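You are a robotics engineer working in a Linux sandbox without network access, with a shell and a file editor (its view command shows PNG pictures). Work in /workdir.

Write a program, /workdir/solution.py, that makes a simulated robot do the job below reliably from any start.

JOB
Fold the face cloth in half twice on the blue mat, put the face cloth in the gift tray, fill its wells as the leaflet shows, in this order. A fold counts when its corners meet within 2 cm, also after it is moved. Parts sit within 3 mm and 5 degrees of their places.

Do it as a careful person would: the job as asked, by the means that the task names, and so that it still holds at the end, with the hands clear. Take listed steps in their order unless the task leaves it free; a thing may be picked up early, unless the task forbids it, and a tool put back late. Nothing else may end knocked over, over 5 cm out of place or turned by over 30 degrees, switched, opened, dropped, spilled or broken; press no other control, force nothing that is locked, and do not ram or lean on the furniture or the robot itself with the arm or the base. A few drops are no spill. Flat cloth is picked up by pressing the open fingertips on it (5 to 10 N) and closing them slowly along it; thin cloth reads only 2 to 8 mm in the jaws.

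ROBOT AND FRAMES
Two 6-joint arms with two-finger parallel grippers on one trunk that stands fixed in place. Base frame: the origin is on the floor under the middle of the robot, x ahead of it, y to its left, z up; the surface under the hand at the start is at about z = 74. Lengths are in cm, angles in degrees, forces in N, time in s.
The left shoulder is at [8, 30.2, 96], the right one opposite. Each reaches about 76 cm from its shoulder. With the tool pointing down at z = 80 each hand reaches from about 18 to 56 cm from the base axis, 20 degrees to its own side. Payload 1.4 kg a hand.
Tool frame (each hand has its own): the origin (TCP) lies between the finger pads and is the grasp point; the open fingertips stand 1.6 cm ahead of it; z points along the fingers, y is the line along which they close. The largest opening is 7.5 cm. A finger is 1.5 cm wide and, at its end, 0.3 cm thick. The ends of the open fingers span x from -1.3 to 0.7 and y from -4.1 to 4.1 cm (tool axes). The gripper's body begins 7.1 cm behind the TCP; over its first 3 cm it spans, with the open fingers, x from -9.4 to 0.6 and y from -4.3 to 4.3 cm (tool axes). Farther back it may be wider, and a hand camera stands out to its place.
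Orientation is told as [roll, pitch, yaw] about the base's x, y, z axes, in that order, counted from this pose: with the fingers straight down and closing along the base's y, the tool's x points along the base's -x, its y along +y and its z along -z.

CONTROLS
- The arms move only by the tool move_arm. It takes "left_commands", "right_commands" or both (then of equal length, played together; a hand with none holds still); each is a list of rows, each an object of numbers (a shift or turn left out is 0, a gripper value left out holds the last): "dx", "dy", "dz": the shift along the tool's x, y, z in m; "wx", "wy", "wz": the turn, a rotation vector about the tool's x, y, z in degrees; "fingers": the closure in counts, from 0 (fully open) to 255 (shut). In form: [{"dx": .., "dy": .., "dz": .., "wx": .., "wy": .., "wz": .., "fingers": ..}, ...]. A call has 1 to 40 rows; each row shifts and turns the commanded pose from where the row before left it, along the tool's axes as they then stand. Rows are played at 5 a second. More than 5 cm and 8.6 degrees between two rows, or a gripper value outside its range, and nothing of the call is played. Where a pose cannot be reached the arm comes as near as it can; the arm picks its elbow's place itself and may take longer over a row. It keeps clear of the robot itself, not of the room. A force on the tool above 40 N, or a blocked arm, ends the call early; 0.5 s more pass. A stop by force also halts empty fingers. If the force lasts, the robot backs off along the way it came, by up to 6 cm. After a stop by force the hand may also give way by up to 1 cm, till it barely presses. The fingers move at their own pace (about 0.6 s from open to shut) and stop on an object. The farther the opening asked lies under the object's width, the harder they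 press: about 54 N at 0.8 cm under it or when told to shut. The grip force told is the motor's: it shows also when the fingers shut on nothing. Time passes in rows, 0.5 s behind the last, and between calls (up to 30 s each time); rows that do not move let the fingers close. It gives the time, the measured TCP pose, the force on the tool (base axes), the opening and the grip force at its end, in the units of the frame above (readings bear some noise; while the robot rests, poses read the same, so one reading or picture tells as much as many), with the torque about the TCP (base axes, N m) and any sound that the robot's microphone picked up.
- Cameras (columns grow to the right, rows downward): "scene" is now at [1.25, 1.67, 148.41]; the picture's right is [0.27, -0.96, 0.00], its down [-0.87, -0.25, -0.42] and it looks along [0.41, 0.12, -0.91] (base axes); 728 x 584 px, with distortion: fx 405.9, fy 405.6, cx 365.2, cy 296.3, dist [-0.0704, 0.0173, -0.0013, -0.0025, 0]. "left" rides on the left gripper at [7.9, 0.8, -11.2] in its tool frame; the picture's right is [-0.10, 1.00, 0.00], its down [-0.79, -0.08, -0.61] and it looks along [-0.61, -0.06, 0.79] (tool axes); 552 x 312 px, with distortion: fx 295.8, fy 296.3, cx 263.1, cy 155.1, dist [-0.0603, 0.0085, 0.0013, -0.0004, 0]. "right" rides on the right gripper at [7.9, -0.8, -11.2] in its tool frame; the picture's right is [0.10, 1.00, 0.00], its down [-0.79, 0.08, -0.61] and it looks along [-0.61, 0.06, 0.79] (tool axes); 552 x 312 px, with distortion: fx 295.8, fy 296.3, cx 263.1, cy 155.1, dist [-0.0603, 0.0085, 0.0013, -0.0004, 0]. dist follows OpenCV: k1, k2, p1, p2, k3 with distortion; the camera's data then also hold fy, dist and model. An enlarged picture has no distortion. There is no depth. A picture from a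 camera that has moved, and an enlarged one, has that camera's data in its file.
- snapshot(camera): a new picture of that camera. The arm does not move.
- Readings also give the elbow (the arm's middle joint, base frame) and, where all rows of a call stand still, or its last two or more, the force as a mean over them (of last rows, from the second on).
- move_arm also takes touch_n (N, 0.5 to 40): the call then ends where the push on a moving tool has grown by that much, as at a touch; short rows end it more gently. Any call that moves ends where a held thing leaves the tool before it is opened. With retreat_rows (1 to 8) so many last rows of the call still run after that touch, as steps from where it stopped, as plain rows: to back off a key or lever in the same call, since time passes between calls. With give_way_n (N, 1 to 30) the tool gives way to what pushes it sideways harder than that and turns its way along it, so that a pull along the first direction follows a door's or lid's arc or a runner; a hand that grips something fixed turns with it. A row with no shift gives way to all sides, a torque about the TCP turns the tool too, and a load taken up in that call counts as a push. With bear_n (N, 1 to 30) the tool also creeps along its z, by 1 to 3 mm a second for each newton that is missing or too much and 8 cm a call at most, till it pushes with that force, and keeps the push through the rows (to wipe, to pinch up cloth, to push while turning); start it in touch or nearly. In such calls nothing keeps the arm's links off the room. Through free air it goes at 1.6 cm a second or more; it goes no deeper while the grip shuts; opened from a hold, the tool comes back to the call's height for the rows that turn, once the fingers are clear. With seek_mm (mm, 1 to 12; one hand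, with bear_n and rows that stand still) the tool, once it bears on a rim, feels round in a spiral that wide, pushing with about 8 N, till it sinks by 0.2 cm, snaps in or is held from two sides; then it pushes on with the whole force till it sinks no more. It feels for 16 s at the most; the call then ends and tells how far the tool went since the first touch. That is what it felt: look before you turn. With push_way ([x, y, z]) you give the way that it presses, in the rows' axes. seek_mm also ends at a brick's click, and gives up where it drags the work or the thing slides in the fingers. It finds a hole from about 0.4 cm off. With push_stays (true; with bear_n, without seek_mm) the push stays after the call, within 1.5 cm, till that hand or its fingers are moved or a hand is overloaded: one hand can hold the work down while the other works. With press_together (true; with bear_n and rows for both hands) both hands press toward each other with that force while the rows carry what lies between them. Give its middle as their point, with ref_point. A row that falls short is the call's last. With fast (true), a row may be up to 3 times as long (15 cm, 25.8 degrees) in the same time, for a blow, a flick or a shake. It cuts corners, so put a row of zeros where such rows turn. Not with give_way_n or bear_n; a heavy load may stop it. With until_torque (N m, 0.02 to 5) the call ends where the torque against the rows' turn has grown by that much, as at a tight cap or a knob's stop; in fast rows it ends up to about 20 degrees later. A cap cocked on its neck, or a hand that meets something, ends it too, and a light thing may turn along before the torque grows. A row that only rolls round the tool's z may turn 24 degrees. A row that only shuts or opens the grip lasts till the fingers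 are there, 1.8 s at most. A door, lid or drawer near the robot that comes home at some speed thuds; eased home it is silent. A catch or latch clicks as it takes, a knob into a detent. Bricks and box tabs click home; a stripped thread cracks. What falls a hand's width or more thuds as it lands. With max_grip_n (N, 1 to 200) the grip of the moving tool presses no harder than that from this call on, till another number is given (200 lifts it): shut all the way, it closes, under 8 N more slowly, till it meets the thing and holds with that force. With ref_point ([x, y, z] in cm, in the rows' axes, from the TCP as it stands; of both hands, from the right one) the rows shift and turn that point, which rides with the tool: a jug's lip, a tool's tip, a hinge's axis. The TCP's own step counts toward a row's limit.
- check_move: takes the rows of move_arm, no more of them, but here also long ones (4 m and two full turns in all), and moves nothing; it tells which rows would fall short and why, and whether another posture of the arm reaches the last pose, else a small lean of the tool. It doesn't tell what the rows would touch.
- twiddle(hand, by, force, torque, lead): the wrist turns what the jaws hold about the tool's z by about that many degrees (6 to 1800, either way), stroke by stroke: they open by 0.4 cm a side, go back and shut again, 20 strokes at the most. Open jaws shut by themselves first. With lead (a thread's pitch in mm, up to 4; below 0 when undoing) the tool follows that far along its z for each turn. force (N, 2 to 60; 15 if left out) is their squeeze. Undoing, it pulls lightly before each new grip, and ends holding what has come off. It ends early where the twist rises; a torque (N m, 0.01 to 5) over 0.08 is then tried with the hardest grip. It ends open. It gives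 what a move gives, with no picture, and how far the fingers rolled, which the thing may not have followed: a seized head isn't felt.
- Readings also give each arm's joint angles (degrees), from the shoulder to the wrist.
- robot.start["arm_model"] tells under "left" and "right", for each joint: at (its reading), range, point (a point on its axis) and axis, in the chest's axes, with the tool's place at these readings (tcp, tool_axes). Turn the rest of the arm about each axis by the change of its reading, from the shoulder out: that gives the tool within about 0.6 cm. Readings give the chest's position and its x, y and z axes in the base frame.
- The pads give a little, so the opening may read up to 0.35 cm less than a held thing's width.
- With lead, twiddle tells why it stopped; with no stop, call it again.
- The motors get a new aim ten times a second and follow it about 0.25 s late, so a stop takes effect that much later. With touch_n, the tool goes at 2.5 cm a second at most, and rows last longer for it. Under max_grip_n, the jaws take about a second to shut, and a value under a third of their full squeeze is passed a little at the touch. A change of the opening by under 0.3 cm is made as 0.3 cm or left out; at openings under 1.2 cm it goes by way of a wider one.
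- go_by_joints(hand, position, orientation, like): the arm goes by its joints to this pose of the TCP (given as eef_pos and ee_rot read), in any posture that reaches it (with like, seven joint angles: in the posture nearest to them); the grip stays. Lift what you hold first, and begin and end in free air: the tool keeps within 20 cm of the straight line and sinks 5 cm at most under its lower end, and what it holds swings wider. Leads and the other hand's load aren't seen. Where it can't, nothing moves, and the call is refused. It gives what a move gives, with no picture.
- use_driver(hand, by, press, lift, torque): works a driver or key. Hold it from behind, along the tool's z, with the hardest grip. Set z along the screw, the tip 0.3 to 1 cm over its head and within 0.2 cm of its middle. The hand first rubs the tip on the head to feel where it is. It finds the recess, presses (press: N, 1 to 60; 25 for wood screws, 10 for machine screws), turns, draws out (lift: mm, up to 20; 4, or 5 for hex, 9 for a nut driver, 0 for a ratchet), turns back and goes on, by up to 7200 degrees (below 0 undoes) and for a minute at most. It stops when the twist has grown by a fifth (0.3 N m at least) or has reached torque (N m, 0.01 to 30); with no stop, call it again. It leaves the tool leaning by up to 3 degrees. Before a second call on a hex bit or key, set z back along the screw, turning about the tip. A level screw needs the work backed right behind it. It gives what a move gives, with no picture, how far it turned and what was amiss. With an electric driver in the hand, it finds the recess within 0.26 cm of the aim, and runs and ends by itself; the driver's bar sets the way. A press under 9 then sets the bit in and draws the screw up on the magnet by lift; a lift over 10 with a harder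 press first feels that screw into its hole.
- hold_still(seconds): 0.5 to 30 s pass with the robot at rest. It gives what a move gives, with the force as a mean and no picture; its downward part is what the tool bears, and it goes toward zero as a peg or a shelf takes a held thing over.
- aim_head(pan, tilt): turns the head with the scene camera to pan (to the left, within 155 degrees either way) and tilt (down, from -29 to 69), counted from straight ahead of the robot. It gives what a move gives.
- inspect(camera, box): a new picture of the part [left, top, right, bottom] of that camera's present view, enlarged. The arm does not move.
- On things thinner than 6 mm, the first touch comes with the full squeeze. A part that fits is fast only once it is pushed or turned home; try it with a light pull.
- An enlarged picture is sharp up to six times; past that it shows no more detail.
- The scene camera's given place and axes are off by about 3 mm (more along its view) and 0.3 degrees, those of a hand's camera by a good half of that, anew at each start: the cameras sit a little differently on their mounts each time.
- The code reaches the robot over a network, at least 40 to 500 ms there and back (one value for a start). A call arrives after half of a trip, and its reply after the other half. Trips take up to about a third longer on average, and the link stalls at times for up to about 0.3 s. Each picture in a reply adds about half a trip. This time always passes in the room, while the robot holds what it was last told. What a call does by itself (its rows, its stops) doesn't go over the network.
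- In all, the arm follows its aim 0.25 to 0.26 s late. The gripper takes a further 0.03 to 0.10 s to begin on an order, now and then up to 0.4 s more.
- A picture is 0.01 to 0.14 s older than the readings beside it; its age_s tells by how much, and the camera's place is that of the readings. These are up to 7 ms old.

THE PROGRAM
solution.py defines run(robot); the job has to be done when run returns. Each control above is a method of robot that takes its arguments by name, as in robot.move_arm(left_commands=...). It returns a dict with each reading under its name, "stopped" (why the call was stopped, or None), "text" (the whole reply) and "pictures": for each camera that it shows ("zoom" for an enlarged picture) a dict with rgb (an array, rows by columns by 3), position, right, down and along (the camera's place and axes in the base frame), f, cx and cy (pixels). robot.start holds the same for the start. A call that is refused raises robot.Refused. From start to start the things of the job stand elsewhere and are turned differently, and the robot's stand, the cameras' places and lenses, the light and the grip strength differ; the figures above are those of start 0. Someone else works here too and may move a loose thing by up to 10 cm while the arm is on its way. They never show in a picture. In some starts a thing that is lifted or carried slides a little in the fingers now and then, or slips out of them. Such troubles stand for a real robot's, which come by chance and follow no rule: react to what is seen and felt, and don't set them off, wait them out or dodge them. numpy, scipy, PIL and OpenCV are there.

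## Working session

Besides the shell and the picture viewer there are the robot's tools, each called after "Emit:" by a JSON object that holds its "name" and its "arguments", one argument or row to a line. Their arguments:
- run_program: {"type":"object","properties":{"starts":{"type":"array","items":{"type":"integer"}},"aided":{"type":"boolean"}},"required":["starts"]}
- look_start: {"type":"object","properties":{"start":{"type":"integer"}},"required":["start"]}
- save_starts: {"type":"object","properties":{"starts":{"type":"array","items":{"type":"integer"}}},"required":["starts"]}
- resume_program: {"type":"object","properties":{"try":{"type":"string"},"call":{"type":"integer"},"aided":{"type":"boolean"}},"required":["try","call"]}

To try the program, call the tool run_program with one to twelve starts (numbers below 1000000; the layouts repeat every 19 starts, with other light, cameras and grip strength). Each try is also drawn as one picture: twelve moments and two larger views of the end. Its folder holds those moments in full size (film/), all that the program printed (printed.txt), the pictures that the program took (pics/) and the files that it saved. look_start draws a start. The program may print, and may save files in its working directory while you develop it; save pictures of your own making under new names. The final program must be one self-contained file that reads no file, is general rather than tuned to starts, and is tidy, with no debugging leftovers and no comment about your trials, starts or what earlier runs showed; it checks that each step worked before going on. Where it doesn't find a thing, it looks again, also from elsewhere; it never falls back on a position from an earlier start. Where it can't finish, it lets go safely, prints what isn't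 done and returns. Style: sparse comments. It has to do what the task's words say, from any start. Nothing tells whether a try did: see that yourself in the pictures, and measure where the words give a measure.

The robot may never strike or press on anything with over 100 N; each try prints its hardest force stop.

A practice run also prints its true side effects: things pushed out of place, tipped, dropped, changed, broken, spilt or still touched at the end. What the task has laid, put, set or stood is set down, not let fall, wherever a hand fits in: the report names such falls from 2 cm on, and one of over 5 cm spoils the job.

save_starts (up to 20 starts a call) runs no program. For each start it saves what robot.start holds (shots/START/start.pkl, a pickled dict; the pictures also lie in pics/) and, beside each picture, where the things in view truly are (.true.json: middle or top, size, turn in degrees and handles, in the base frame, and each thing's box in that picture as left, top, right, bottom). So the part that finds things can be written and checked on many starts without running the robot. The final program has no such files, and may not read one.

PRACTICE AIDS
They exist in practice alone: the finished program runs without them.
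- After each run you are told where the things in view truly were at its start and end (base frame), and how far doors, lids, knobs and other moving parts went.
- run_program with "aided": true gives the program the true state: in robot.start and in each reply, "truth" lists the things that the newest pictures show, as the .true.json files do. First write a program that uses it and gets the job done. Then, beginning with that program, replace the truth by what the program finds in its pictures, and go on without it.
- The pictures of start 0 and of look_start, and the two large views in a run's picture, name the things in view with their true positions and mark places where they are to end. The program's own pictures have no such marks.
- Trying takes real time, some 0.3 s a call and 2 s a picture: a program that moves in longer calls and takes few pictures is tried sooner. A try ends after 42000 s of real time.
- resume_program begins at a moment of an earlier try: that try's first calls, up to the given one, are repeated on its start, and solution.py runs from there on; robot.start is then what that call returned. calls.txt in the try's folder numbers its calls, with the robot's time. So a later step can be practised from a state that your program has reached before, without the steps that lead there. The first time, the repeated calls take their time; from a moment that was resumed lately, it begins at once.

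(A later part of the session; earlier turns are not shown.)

View /workdir/pics/a.png

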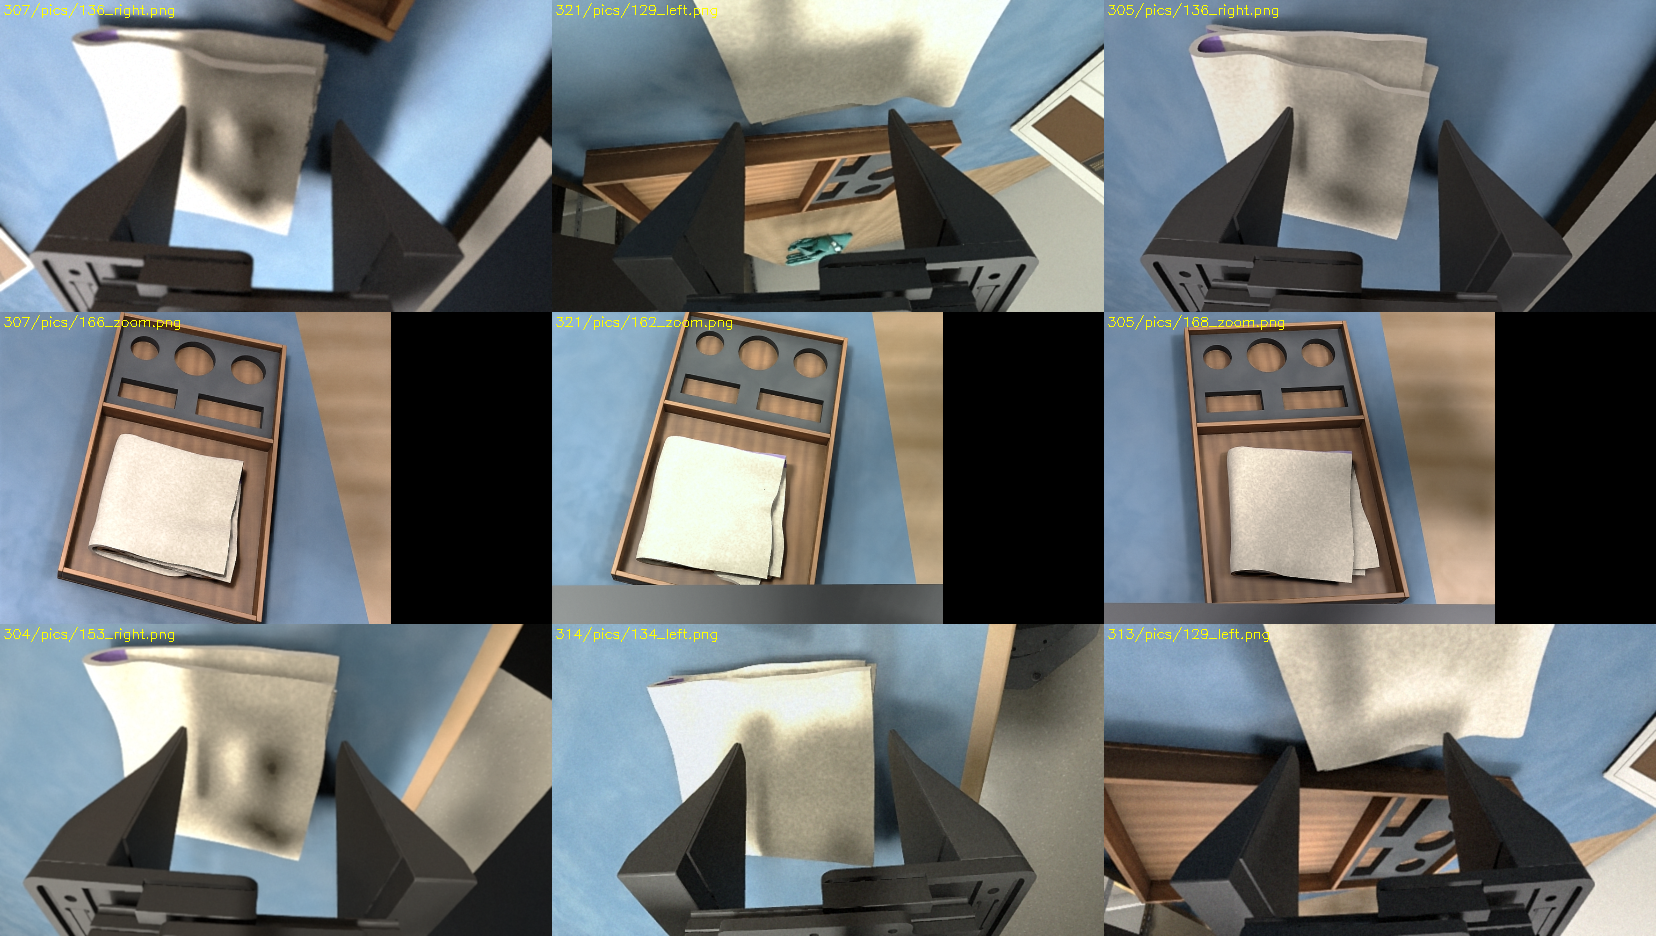

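```bash
cd /workdir && cat src/j_cloth.py
```

```text
class Hold:
    """A hand at a point of the cloth's edge, or at many. A stage is: run in from that point, height, tip, opening."""

    def __init__(self, hand, flip, lean, edge, inward, floor=MAT_Z):
        self.hand, self.flip, self.lean = hand, flip, lean
        self.edge, self.inward = at(edge, floor), inward

    def moved(self, edge, inward, floor=MAT_Z):
        return Hold(self.hand, self.flip, self.lean, edge, inward, floor)

    def pose(self, stage):
        R = tipped(self.inward + 90 * self.flip, self.lean, self.inward, stage[2])
        p = self.edge + way(self.inward) * stage[0] + UP * stage[1] - R @ FINGERTIP
        return p, np.broadcast_to(R, p.shape + (3,))

    def path(self, stages):
        return [self.pose(stage) for stage in stages]

    def ease(self, room, stages):
        ease = np.full(self.edge.shape[:-1] or 1, 1.8)
        for stage in stages:
            p, R = self.pose(stage)
            left = ease > 0
            if left.any():
                ease[left] = np.minimum(ease[left], room.ease(self.hand, p.reshape(-1, 3)[left], R.reshape(-1, 3, 3)[left], stage[3]))
        return ease


class Pinch:
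    """The inner finger stands on the cloth at this depth, and the outer one slides in from beside the edge."""

    def __init__(self, depth, tip, press=0, least=0.0, held=0.0):
        self.depth, self.tip, self.press, self.least, self.held = depth, tip, press, least, held
        self.height = 0.5 + held / 2
        self.opening = min((depth + 0.9) / way(tip)[0], 7.5)
        self.stages = [self.stage(self.opening), self.stage(0.4, 4)]

    def stage(self, opening, lift=0):
        half = way(self.tip) * opening / 2
        return self.depth - half[0], 0.1 + abs(half[1]) + lift, self.tip, opening


class Folder:
    """Spreads the cloth, folds it twice and puts it in the tray."""
    CORNER, STACK, UNPINCH = Pinch(3.2, 0, 7, 0.15), Pinch(6.6, 10, 9, 0.5, 1.3), Pinch(6.6, -20)
    # Pinches for the two-layered end, with the outer finger ever lower, and the openings that tell of both layers.
    ENDS = [(Pinch(4.3, tip, 9, 0.58), wanted) for tip, wanted in ((4, (0.55, 1.2)), (7, (0.55, 1.2)), (9, (0.55, 7.5)), (7, (0.0, 7.5)))]
    INSET, END_FROM_EDGE, STACK_FROM_END = 2.0, (4.3, 4.35), 4.2
    STRIPE, SPRING_BACK, END_RUN = 11.25, 1.0, {1: 0.6, -1: 0.0}
    # The second fold draws the outer layer in, so the first lays the inner one a little aside and slack.
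    ASIDE, SLACK = 0.95, 1.1
    HANG = [(2, 16.5, 25, 0.4)] + [(-4, 27.9, 25, 0.4)] * 4
    LAY = [(-3, 25.4, 25, 0.4), (3.5, 21.4, 25, 0.4), (15.5, 9.4, 25, 0.4)]
    BACK = [(12, 9.5, 25, 0.4), (7, 5.8, 25, 0.4), (2.8, 2.6, 25, 0.4)]
    DROP = [(2.4, 1.8, 25, 3.0), (-0.3, 5.2, 17, 3.0), (-1.3, 8.6, 0, 3.0)]
    END_UP = [(7, 4.3, 0, 0.8)]
    END_OVER = [(-13.5, 8.5, -10, 0.8), (-7.1, 6.5, -25, 0.8)]
    END_DOWN = [(-3.9, 4, -25, 0.8), (-4.25, 4, -25, 0.8)]
    END_DROP = [(-3.85, 3, -25, 4.3), (-2.5, 3.5, 0, 4.3), (0.6, 4.1, 20, 4.3), (3.6, 4.6, 20, 4.3), (3.9, 8.5, 10, 4.3)]
    STACK_UP = [(8.5, 4.5, 25, 1.2), (11.3, 9, 25, 1.2), (12, 15.2, 25, 1.2)]
    STACK_DOWN = [(14, 14.7, 25, 1.2), (14, 9.2, 25, 1.2), (11, 6.5, 25, 1.2), (8.6, 4.5, 25, 1.2)]
    STACK_DROP = [(6.8, 2.6, 12, 1.2), UNPINCH.stage(1.2, 2.6), UNPINCH.stage(5.4, 1.9), UNPINCH.stage(5.4, 8)]

    def __init__(self, worker):
        self.worker, self.room = worker, worker.room
        self.ahead, self.side, self.seen = 0.0, 1, None
        self.done, self.tried = 0, []
        self.ways = list(product(worker.hands, (1, -1), (0, 15, 30, -15)))

    def mask(self, view, area, in_tray=False):
        w = self.worker
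        hidden = cover(view, [w.board.box()] + [w.tray.box()] * (not in_tray) + [f.solid() for f in w.found.values()], 2)
        shown = cover(view, [at(area, MAT_Z)]) & cover(view, [at(w.mat_area, MAT_Z)]) & ~(hidden | w.robot_in(view))
        return cloth_mask(view, w.mat, shown, in_tray)

    def outline(self, round_about=None, levels=(CLOTH_TOP,), in_tray=False):
        """The cloth's outline, from an enlarged picture of that area or of where it is found."""
        w = self.worker
        if round_about is None:
            view = w.snap()
            self.seen = self.mask(view, rectangle(((w.back - w.mat_front) / 2, 55), ((w.back + w.mat_front) / 2, 15)))
            round_about = outline_of(view, self.seen)
            if not len(round_about):
                raise Mishap('the cloth is not to be seen')
        low, high = round_about[:, :2].min(0) - 3, round_about[:, :2].max(0) + 3
        low[0] = max(low[0], w.mat_front + 0.3)
        area = rectangle((high - low) / 2, (high + low) / 2)
        view = w.zoom(w.view, at(area, MAT_Z + 1))
        return outline_of(view, self.mask(view, area, in_tray), levels)

    def quad(self, layers, length):
        """The corners of the folded cloth, if it lies square with about that length."""
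        quad = quad_of(self.outline(levels=CLOTH_TOP + np.array([0, 0.8 * (layers - 1)])), self.ahead)
        if quad is None or abs(dist(quad, np.roll(quad, -1, 0)) - [CLOTH_SIDE / 2, length] * 2).max() > 2.6:
            raise Mishap('the folded cloth does not lie square')
        self.ahead = heading(quad[2] - quad[1]) - 90
        return quad

    def unmoved(self):
        """Whether what shows of the cloth's rim is where it was seen."""
        w, view = self.worker, self.worker.snap()
        cloth, mat = cloth_and_mat(view, w.mat)
        clear = w.robot_in(view) == 0
        inside = clear & ndi.binary_erosion(self.seen, iterations=3)
        return (mat > np.maximum(cloth, 0.4))[inside].sum() < 30 + 0.03 * inside.sum()

    def edge_seen(self, hand, ends, out, height):
        """How far out from these two points the hand's camera sees the cloth's edge, or None."""
        view = self.worker.snap(hand)
        shown = self.worker.fingers_in(view, hand) == 0
        cloth = warm_share(view, shown & (cover(view, [np.vstack([ends - 3.2 * out, ends + 4.2 * out])]) > 0))
        return edge_offsets(view, cloth * shown, (1 - cloth) * shown, ends[:, :2], out, MAT_Z + height, 3.2)

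    def sighted(self, hold, height):
        """The hold, moved onto the cloth's edge as the hand's own camera sees it."""
        out = -way(hold.inward)
        offsets = self.edge_seen(hold.hand, hold.edge + np.cross(UP, out) * [[-1.8], [1.8]], out, height)
        if offsets is None:
            return hold
        if abs(offsets.mean()) > 2.2:
            raise Mishap('the edge of the cloth is not where it was')
        return hold.moved(hold.edge + out * offsets.mean(), hold.inward)

    def slide(self, hold, stages, openings, shift=0.0, **options):
        """Moves the hand in step with its fingers, which are quicker by a row."""
        poses = hold.path(stages[1:] + stages[-1:] * 2)
        self.worker.move({hold.hand: [(p + shift, R, opening) for (p, R), opening in zip(poses, np.r_[openings, openings[-1]])]}, **options)

    def pinch(self, hold, pinch):
        w, hand = self.worker, hold.hand
        above, R = hold.pose(pinch.stage(pinch.opening))
        w.go(hand, above + UP * 1.3)
        w.settle([hand])
        push = dict(bear_n=pinch.press, push_way=(R.T @ -UP).tolist())
        w.stay(hand, 7, may_stop=True, **dict(push, bear_n=3.0))
        w.stay(hand, 7, may_stop=True, **push)
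        miss, openings = hand.p - above, np.linspace(pinch.opening, 0, 9)
        self.slide(hold, [pinch.stage(a) for a in openings.clip(pinch.held)], openings, miss, may_stop=True, max_grip_n=200, **push)
        if hand.opening > pinch.held + 1.4 or hand.grip < 5:
            w.jaws([hand], 0)
        caught = hand.opening
        w.go(hand, hand.p + UP * 1.5)
        return caught > pinch.least and hand.opening > 0.15

    def put_back(self, hold, pinch):
        openings, lift = np.linspace(0.8, pinch.opening, 6), 0.5 if hold.hand.opening > 0.15 else 4
        self.worker.move({hold.hand: hold.path([pinch.stage(0.8, lift)])})
        self.slide(hold, [pinch.stage(a, lift) for a in openings], openings, may_stop=True)
        self.worker.move({hold.hand: hold.path([pinch.stage(pinch.opening, 4)])}, step=2)

    def grasp(self, holds, pinch, tries=1, wanted=(0.0, 7.5)):
        """Pinches the cloth, and puts it back if the fingers do not hold the wanted thickness."""
        w = self.worker
        for hold in holds:
            w.jaws([hold.hand], pinch.opening)
            w.travel(hold.hand, *hold.pose(pinch.stage(pinch.opening, 4)))
        if not self.unmoved():
            raise Mishap('the cloth was moved')
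        if w.tray_moved():
            raise Mishap('the tray was moved')
        for hold in holds:
            for _ in range(tries):
                hold = self.sighted(hold, pinch.height)
                if self.pinch(hold, pinch) and wanted[0] < hold.hand.opening < wanted[1]:
                    break
                self.put_back(hold, pinch)
            else:
                raise Mishap('the %s fingers did not catch the cloth well' % hold.hand.name)

    def carry(self, holds, stages, step=1.5):
        self.worker.move({hold.hand: hold.path(stages) for hold in holds}, step=step)
        if any(hold.hand.opening < 0.15 for hold in holds):
            raise Mishap('the cloth slipped from the fingers')

    def hanging(self, hands):
        """A solid round the cloth that hangs from these hands."""
        spread = 5 if len(hands) > 1 else 8
        below = [hand.p + grid((-spread, spread), (-spread, spread), (0, MAT_Z - hand.p[2])) for hand in hands]
        return [np.vstack(below)]

    def let_go(self, holds, stages):
        w, hands = self.worker, [hold.hand for hold in holds]
        self.carry(holds, stages[:1])
        w.jaws(hands, stages[0][3])
        self.carry(holds, stages[1:], 2)
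        w.park(*hands)

    def corner_hold(self, hand, flip, lean, corner, yaw, side):
        """A hand on the edge that leaves the corner with that heading; side is 1 at the edge's left end."""
        return Hold(hand, flip, lean, corner + way(yaw)[..., :2] * self.INSET, yaw - 90 * side)

    def corner_holds(self, ends):
        """For the right and the left hand, the ways to hold its end of an edge."""
        return [[self.corner_hold(hand, hand.side, lean, *end, hand.side) for lean in leans]
                for hand, end, leans in zip(self.worker.hands[::-1], ends, ((20, 30, 10, 38), (10, 20, 0, 30)))]

    def apart(self, *holds):
        """The gap between the two hands as they pinch."""
        one, other = (Room.BALLS[:, :3] @ R.T + p for p, R in (hold.pose(self.CORNER.stage(0.4)) for hold in holds))
        return (dist(one[:, None], other) - Room.BALLS[:, 3:] - Room.BALLS[:, 3]).min()

    def plan_corners(self, pairs):
        """Holds for both hands on one of these pairs of corners, or None."""
        for right, left in pairs:
            ways = self.corner_holds([(right.p, right.ahead), (left.p, left.behind)])
            ways = [[(hold.ease(self.room, self.CORNER.stages)[0], i, hold) for i, hold in enumerate(some)] for some in ways]
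            fit, holds = max(((min(one, other, self.apart(a, b) - 1.5, 1.0) - (i + j) / 50, [a, b])
                              for (one, i, a), (other, j, b) in product(*ways)), key=lambda option: option[0])
            if fit > 0.45:
                return holds

    def gaps(self, rims):
        return np.minimum(self.room.gap(rims, far=5.0), rims[..., 0].min(-1) - self.worker.mat_front + 1)

    def drags(self, outline, held, other, side):
        """Ways to drag one corner till its edge is taut: how well both hands then get at that edge, the hold, and where it ends."""
        goals = held.p + grid(np.arange(-20, 21, 2), np.arange(-20, 21, 2))
        goals = goals[dist(goals, other.p) > (25 if other.flaw < 2.2 else 32)]
        if held.flaw > 3.5 or not len(goals):
            return
        trails = goals + unit(other.p - goals) * np.minimum(dist(goals, other.p), 26.5)[:, None]
        rim, yaws = outline[::8], heading(trails - goals)
        share = (dist(rim, other.p) / (dist(rim, other.p) + dist(rim, held.p)))[:, None]
        swept = rim + share * (goals - held.p)[:, None] + (1 - share) * (trails - other.p)[:, None]
        value = np.minimum(self.gaps(at(swept, MAT_Z)), 3.5) / 2 - dist(goals, held.p) / 15 - held.flaw / 5
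        ways = self.corner_holds([(goals, yaws), (trails, yaws + 180)][::-side])
        value += np.min([np.max([hold.ease(self.room, self.CORNER.stages) for hold in some], 0) for some in ways], 0).clip(-3, 1.3)
        some, yaw = np.argsort(-value)[:25], held.behind if side > 0 else held.ahead
        for how in self.ways:
            hold, there = self.corner_hold(*how, held.p, yaw, side), self.corner_hold(*how, goals[some], yaws[some], side)
            ease = np.minimum(hold.ease(self.room, self.CORNER.stages), there.ease(self.room, self.DROP)).clip(max=1.0)
            total = value[some] + ease + 5 * (ease > 0.3) - abs(hold.lean) / 100 - abs(wrap(yaws[some] - yaw)) / 150
            best = total.argmax()
            if ease[best] > 0:
                yield total[best], hold, hold.moved(there.edge[best], there.inward[best])

    def plan_drag(self, outline, pairs):
        """Where no two corners show on one edge, a corner's edge is drawn out of the heap."""
        edges = [(pair[k], pair[1 - k], 2 * k - 1) for pair in pairs[:1] for k in (0, 1)]
        edges = edges or [(corner, Corner(outline, round((corner.run - side * CLOTH_SIDE) / 0.2)), side)
                          for corner in corners_of(outline)[:3] for side in (1, -1)]
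        drags = [drag for edge in edges for drag in self.drags(outline, *edge)]
        if not drags:
            raise Mishap('no corner of the cloth is in reach')
        return max(drags, key=lambda drag: drag[0])[1:]

    def free_corners(self):
        """Holds on two corners of one edge; the cloth is dragged by one corner until there are such."""
        for _ in range(4):
            outline = self.outline()
            pairs = corner_pairs(outline)
            holds = self.plan_corners(pairs)
            if holds:
                return holds
            hold, there = self.plan_drag(outline, pairs)
            self.grasp([hold], self.CORNER, 2)
            self.carry([there], self.BACK[-1:])
            self.let_go([there], self.DROP)
        raise Mishap('two corners of the cloth could not be got at')

    def edge_hold(self, hand, lean, origin, ahead, slack=0.0):
        """A hand at its end of the edge that has its middle at origin; the more it leans, the lower its corner hangs."""
        place = origin + way(ahead + 90)[..., :2] * hand.side * ((CLOTH_SIDE - slack) / 2 - self.INSET)
        return Hold(hand, -hand.side, lean, place, ahead, MAT_Z + lean / 30)

    def tray_holds(self, hold, middle):
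        """The four ways to lay the cloth in the tray; middle is from the held edge to its middle, along and across."""
        tray = self.worker.tray
        inward = tray.pose[2] + 90 * np.arange(4)
        return hold.moved(tray.world(Tray.COMPARTMENT) - turn(UP, inward) @ at(middle, 0), inward, MAT_Z + Tray.FLOOR)

    def plan_spread(self, holds):
        """Where to lay the cloth out so that all later steps are in reach: its near edge's middle, heading, leans, and the end to fold over."""
        w, room = self.worker, self.room
        x = grid(np.arange(max(27, w.mat_front + 4.5), 39, 1.5), np.arange(-2, 38, 0.75), np.arange(-18, 19, 6))
        rim = along(rectangle((8.5, CLOTH_SIDE / 2), (8.5, 0)), 1.5)[0]
        gaps = self.gaps(at(x[:, None, :2], MAT_Z) + at(rim, 0) @ turn(UP, x[:, 2]).swapaxes(1, 2))
        x, gaps = (a[gaps > min(1.5, gaps.max() - 0.5)] for a in (x, gaps))
        leans, stages = (10, 20, 30), [self.HANG[-1], self.LAY[-1]] + self.DROP
        first = np.array([[self.edge_hold(hold.hand, lean, x[:, :2], x[:, 2]).ease(room, stages) - abs(lean - hold.lean) / 40
                           for lean in leans] for hold in holds])
        keep = np.argsort(-first.max(1).min(0) - np.minimum(gaps, 3.5) / 2)[:300]
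        x, gaps, first, scores = x[keep], gaps[keep], first[..., keep], []
        for side in (1, -1):
            def end(side, run):
                return x[:, :2] + (way(x[:, 2]) * run + way(x[:, 2] + 90) * side * CLOTH_SIDE / 2)[:, :2], x[:, 2] - 90 * side
            second = [self.second_ease(Hold(*how, *end(side, 4.5)), end(-side, 4.5)[0]) for how in self.ways]
            near = x[:, :2] - way(x[:, 2] + 90)[:, :2] * side * (CLOTH_SIDE / 2 - self.STACK_FROM_END)
            third = [self.stack_ease(Hold(*how, near, x[:, 2]), (7.2 + self.SPRING_BACK, side * (7 - self.STACK_FROM_END))).max(0) for how in self.ways]
            ease = np.array([*first.max(1), np.max(second, 0), np.max(third, 0)])
            scores.append(ease.min(0) + 0.1 * ease.sum(0) + np.minimum(gaps, 3.5) / 2 - abs(x[:, 2]) / 60 - x[:, 0] / 60 + 0.15 * side)
        other, best = np.unravel_index(np.argmax(scores), np.shape(scores))
        return x[best, :2], x[best, 2], [leans[e[:, best].argmax()] for e in first], 1 - 2 * other

    def fold_once(self):
        """Hangs the cloth by two corners, lays over half of it down, and brings those corners back onto the other two."""
        w, holds = self.worker, self.free_corners()
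        origin, ahead, leans, self.side = self.plan_spread(holds)
        hands = [hold.hand for hold in holds]

        def edge(slack=0.0):
            return [self.edge_hold(hand, lean, origin, ahead, slack) for hand, lean in zip(hands, leans)]
        self.grasp(holds, self.CORNER, 3)
        self.carry(holds, [self.CORNER.stage(0.4, 6.5)], 2.5)
        w.settle(hands, 0.3, 1)
        self.carry(edge(), self.HANG, 2.5)
        if w.tray_moved(self.hanging(hands)):
            origin, ahead, leans, self.side = self.plan_spread(holds)
            self.carry(edge(), self.HANG[1:], 2.5)
        for again in range(3):
            if again:
                self.carry(edge(), self.LAY[1::-1] + self.HANG[1:], 2.5)
            self.carry(edge(), self.LAY)
            corners = self.laid_corners(origin, ahead)
            if corners is not None:
                break
        else:
            raise Mishap('the cloth did not lie out flat')
        self.ahead, shifts = heading(corners[1] - corners[0]) - 90, np.zeros(2)
        for enough in (0.5, 0.6, np.inf):
            origin = corners.mean(0) + (way(self.ahead) * shifts.mean() - way(self.ahead + 90) * self.side * self.ASIDE)[:2]
            ahead = self.ahead + np.degrees((shifts[0] - shifts[1]) / CLOTH_SIDE)
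            self.carry(edge(self.SLACK), self.BACK)
            w.settle(hands, 0.2, 2)
            leads = self.corner_leads(corners)
            if leads is None or abs(leads).max() < enough:
                break
            self.carry(edge(self.SLACK), self.BACK[1::-1])
            shifts = (shifts - 0.8 * leads).clip(-1.3, 1.3)
        self.let_go(edge(self.SLACK), self.DROP)

    def laid_corners(self, origin, ahead):
        """The right and the left corner that lie on the mat; None unless a straight edge runs between them."""
        outline = self.outline(origin + rectangle((5, 15), (2, 0)) @ turn(UP, ahead)[:2, :2].T)
        found = [corner for corner in corners_of(outline) if corner.flaw < 3]
        ends = [origin + way(ahead + 90 * side)[:2] * CLOTH_SIDE / 2 for side in (-1, 1)]
        corners = np.array([min((corner.p for corner in found), key=lambda p: dist(p, end), default=origin) for end in ends])
        if dist(corners, ends).max() < 6 and abs(dist(*corners) - CLOTH_SIDE) < 1.3:
            run, off = ((outline - corners.mean(0)) @ turn(UP, heading(corners[1] - corners[0]))[:2, :2]).T
            if np.ptp(off[(abs(run) < 12.5) & (off > -4)]) < 0.85:
                return corners

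    def corner_leads(self, corners):
        """How far the two held corners would come to lie ahead of these, told by the stripe on the top layer."""
        w, out = self.worker, way(self.ahead)
        view = w.zoom(w.view, [at(corners, MAT_Z) + out * run for run in (-3, 17)])
        shares = colour_shares(view, w.mat)
        return edge_offsets(view, shares['cream'] + shares['white'], shares['purple'], corners + out[:2] * self.STRIPE, out, MAT_Z + 2)

    def second_ease(self, hold, goal):
        ease = np.minimum(hold.ease(self.room, self.ENDS[0][0].stages), hold.moved(goal, hold.inward).ease(self.room, self.END_OVER + self.END_DROP))
        return ease.clip(max=1.3) - (hold.lean / 30) ** 2 - 0.3 * (hold.lean < 0)

    def choose(self, edge, inward, score):
        """The best hold at this point of an edge; one that has failed before counts for less."""
        how = max(self.ways, key=lambda how: score(Hold(*how, edge, inward)) - 0.15 * self.tried.count(how))
        self.tried.append(how)
        return Hold(*how, edge, inward)

    def onto_end(self, hold, corner):
        """The hold, moved onto the end that lies at this corner as the hand's own camera sees it."""
        out = way(hold.inward)
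        offsets = self.edge_seen(hold.hand, at(corner, MAT_Z) + way(self.ahead) * [[0.5], [11]], out, 1.2)
        run = (at(corner, MAT_Z) - hold.edge) @ out + (-0.3 if offsets is None else offsets[0])
        bunched = 1.5 * max(0, hold.hand.opening - 0.72)
        return hold.moved(hold.edge + out * (run + self.END_RUN[self.side] + bunched), hold.inward)

    def fold_twice(self):
        """Brings one end over onto the other."""
        w, quad = self.worker, self.quad(2, CLOTH_SIDE)
        near, far = quad[[0, 3]][::-self.side], quad[[1, 2]][::-self.side]
        start, goal = near + unit(far - near) * np.c_[list(self.END_FROM_EDGE)]
        hold = self.choose(start, self.ahead - 90 * self.side, lambda hold: self.second_ease(hold, goal)[0] + 0.1 * hold.flip * self.side)
        pinch, wanted = self.ENDS[min(len(self.tried), len(self.ENDS)) - 1]
        self.grasp([hold], pinch, wanted=wanted)
        self.carry([hold], self.END_UP)
        over = hold.moved(goal, hold.inward)
        self.carry([over], self.END_OVER)
        over = self.onto_end(over, near[1])
        self.carry([over], self.END_DOWN)
        w.settle([hold.hand], 0.15, 2)
        self.let_go([over], self.END_DROP)

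    def stack_ease(self, hold, middle):
        there = self.tray_holds(hold, middle).ease(self.room, self.STACK_DOWN[:2] + self.STACK_DROP)
        return np.minimum(hold.ease(self.room, self.STACK.stages + self.STACK_UP[-1:]), there[:, None]) - abs(hold.lean) / 60

    def near_edge(self, quad):
        """Where the folded cloth is held, the heading in from there, and the way from there to its middle."""
        open_end, spine = quad[[0, 3][::self.side]]
        edge, inward = open_end + unit(spine - open_end) * self.STACK_FROM_END, heading(quad[0] - quad[3]) + 90
        return edge, inward, turn(UP, -inward)[:2, :2] @ (quad.mean(0) - edge) + [self.SPRING_BACK, 0]

    def unpinch(self, hold):
        """Lets go while the inner finger pins the layers, so that they do not slide."""
        w, openings = self.worker, np.linspace(1.2, 5.4, 6)
        self.carry([hold], self.STACK_DROP[:2])
        w.settle([hold.hand], 0.2, 1)
        self.carry([hold], [self.UNPINCH.stage(1.2, 1.9)])
        self.slide(hold, [self.UNPINCH.stage(a, 1.9) for a in openings], openings)
        self.carry([hold], self.STACK_DROP[-1:])

    def to_tray(self):
        """Lifts the folded cloth by its near edge and drags it down into the tray."""
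        w, (edge, inward, middle) = self.worker, self.near_edge(self.quad(4, CLOTH_SIDE / 2))

        def scores(hold):
            turns = wrap(self.tray_holds(hold, middle).inward - inward)
            return np.minimum(self.stack_ease(hold, middle)[:, 0], 1.2 - abs(hold.lean) / 60) - abs(turns) / 600
        hold = self.choose(edge, inward, lambda hold: scores(hold).max())
        hand = hold.hand
        self.grasp([hold], self.STACK)
        self.carry([hold], self.STACK_UP)
        w.settle([hand], 0.3, 1)
        for _ in range(4):
            there, best = self.tray_holds(hold, middle), scores(hold).argmax()
            over = hold.moved(there.edge[best], there.inward[best], there.edge[best, 2])
            above = over.pose(self.STACK_DOWN[0])
            w.move({hand: list(zip(*hand.kin.arc(hand.aim, above, 4))) + [above] * 3}, step=2.5)
            if not w.tray_moved(self.hanging([hand])):
                self.carry([over], self.STACK_DOWN[1:])
                if not w.tray_moved(self.hanging([hand])):
                    break
                self.carry([over], self.STACK_UP)
        with suppress(Mishap):
            self.unpinch(over)
        self.back_off()

    def check_in_tray(self):
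        w = self.worker
        area = w.tray.world(at(rectangle((9.5, 9.5), Tray.COMPARTMENT[:2]), 0))
        outline = self.outline(area, CLOTH_TOP + Tray.FLOOR + np.array([0, 2.4]), True)
        if len(outline) < 150 or outside_by(area[:, :2], outline).max() > 1.5:
            raise Mishap('the cloth does not lie in the tray')
        w.cloth_packed = True

    def back_off(self):
        """Lays down what the hands hold of the cloth, and takes them away."""
        w = self.worker
        for hand in w.hands:
            hand.resync()
        holding = [hand for hand in w.hands if hand.width == 0 and hand.opening > 0.15]
        if holding:
            drops = [max(0, hand.p[2] - MAT_Z - 7) for hand in holding]
            w.move({hand: [(hand.p + drop * (way(self.ahead) / 2 - UP), hand.R)] for hand, drop in zip(holding, drops)}, 1.5, may_stop=True)
        away = [hand for hand in w.hands if not w.parked(hand)]
        if away:
            w.jaws(away, 4.0, may_stop=True)
            w.move({hand: [(at(hand.p, max(hand.p[2], MAT_Z + 12)), hand.R)] for hand in away}, 2, may_stop=True)
        for hand in away:
            w.park(hand)

    def step(self):
        self.worker.survey()
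        (self.fold_once, self.fold_twice, self.to_tray, self.check_in_tray)[self.done]()
        self.done, self.tried = self.done + 1, []

    def fold_and_pack(self):
        persist(self.step, self.back_off, lambda: self.done == 4, 11)
```

```bash
cd /workdir && wc -l src/*.py
```

```text
   136 src/a_geom.py
    86 src/b_kin.py
   187 src/c_motion.py
   223 src/d_wood.py
    50 src/e_colour.py
   304 src/f_goods.py
   125 src/g_clothsee.py
    77 src/h_room.py
   256 src/i_worker.py
   461 src/j_cloth.py
   352 src/k_pack.py
    17 src/z_run.py
  2274 total
```

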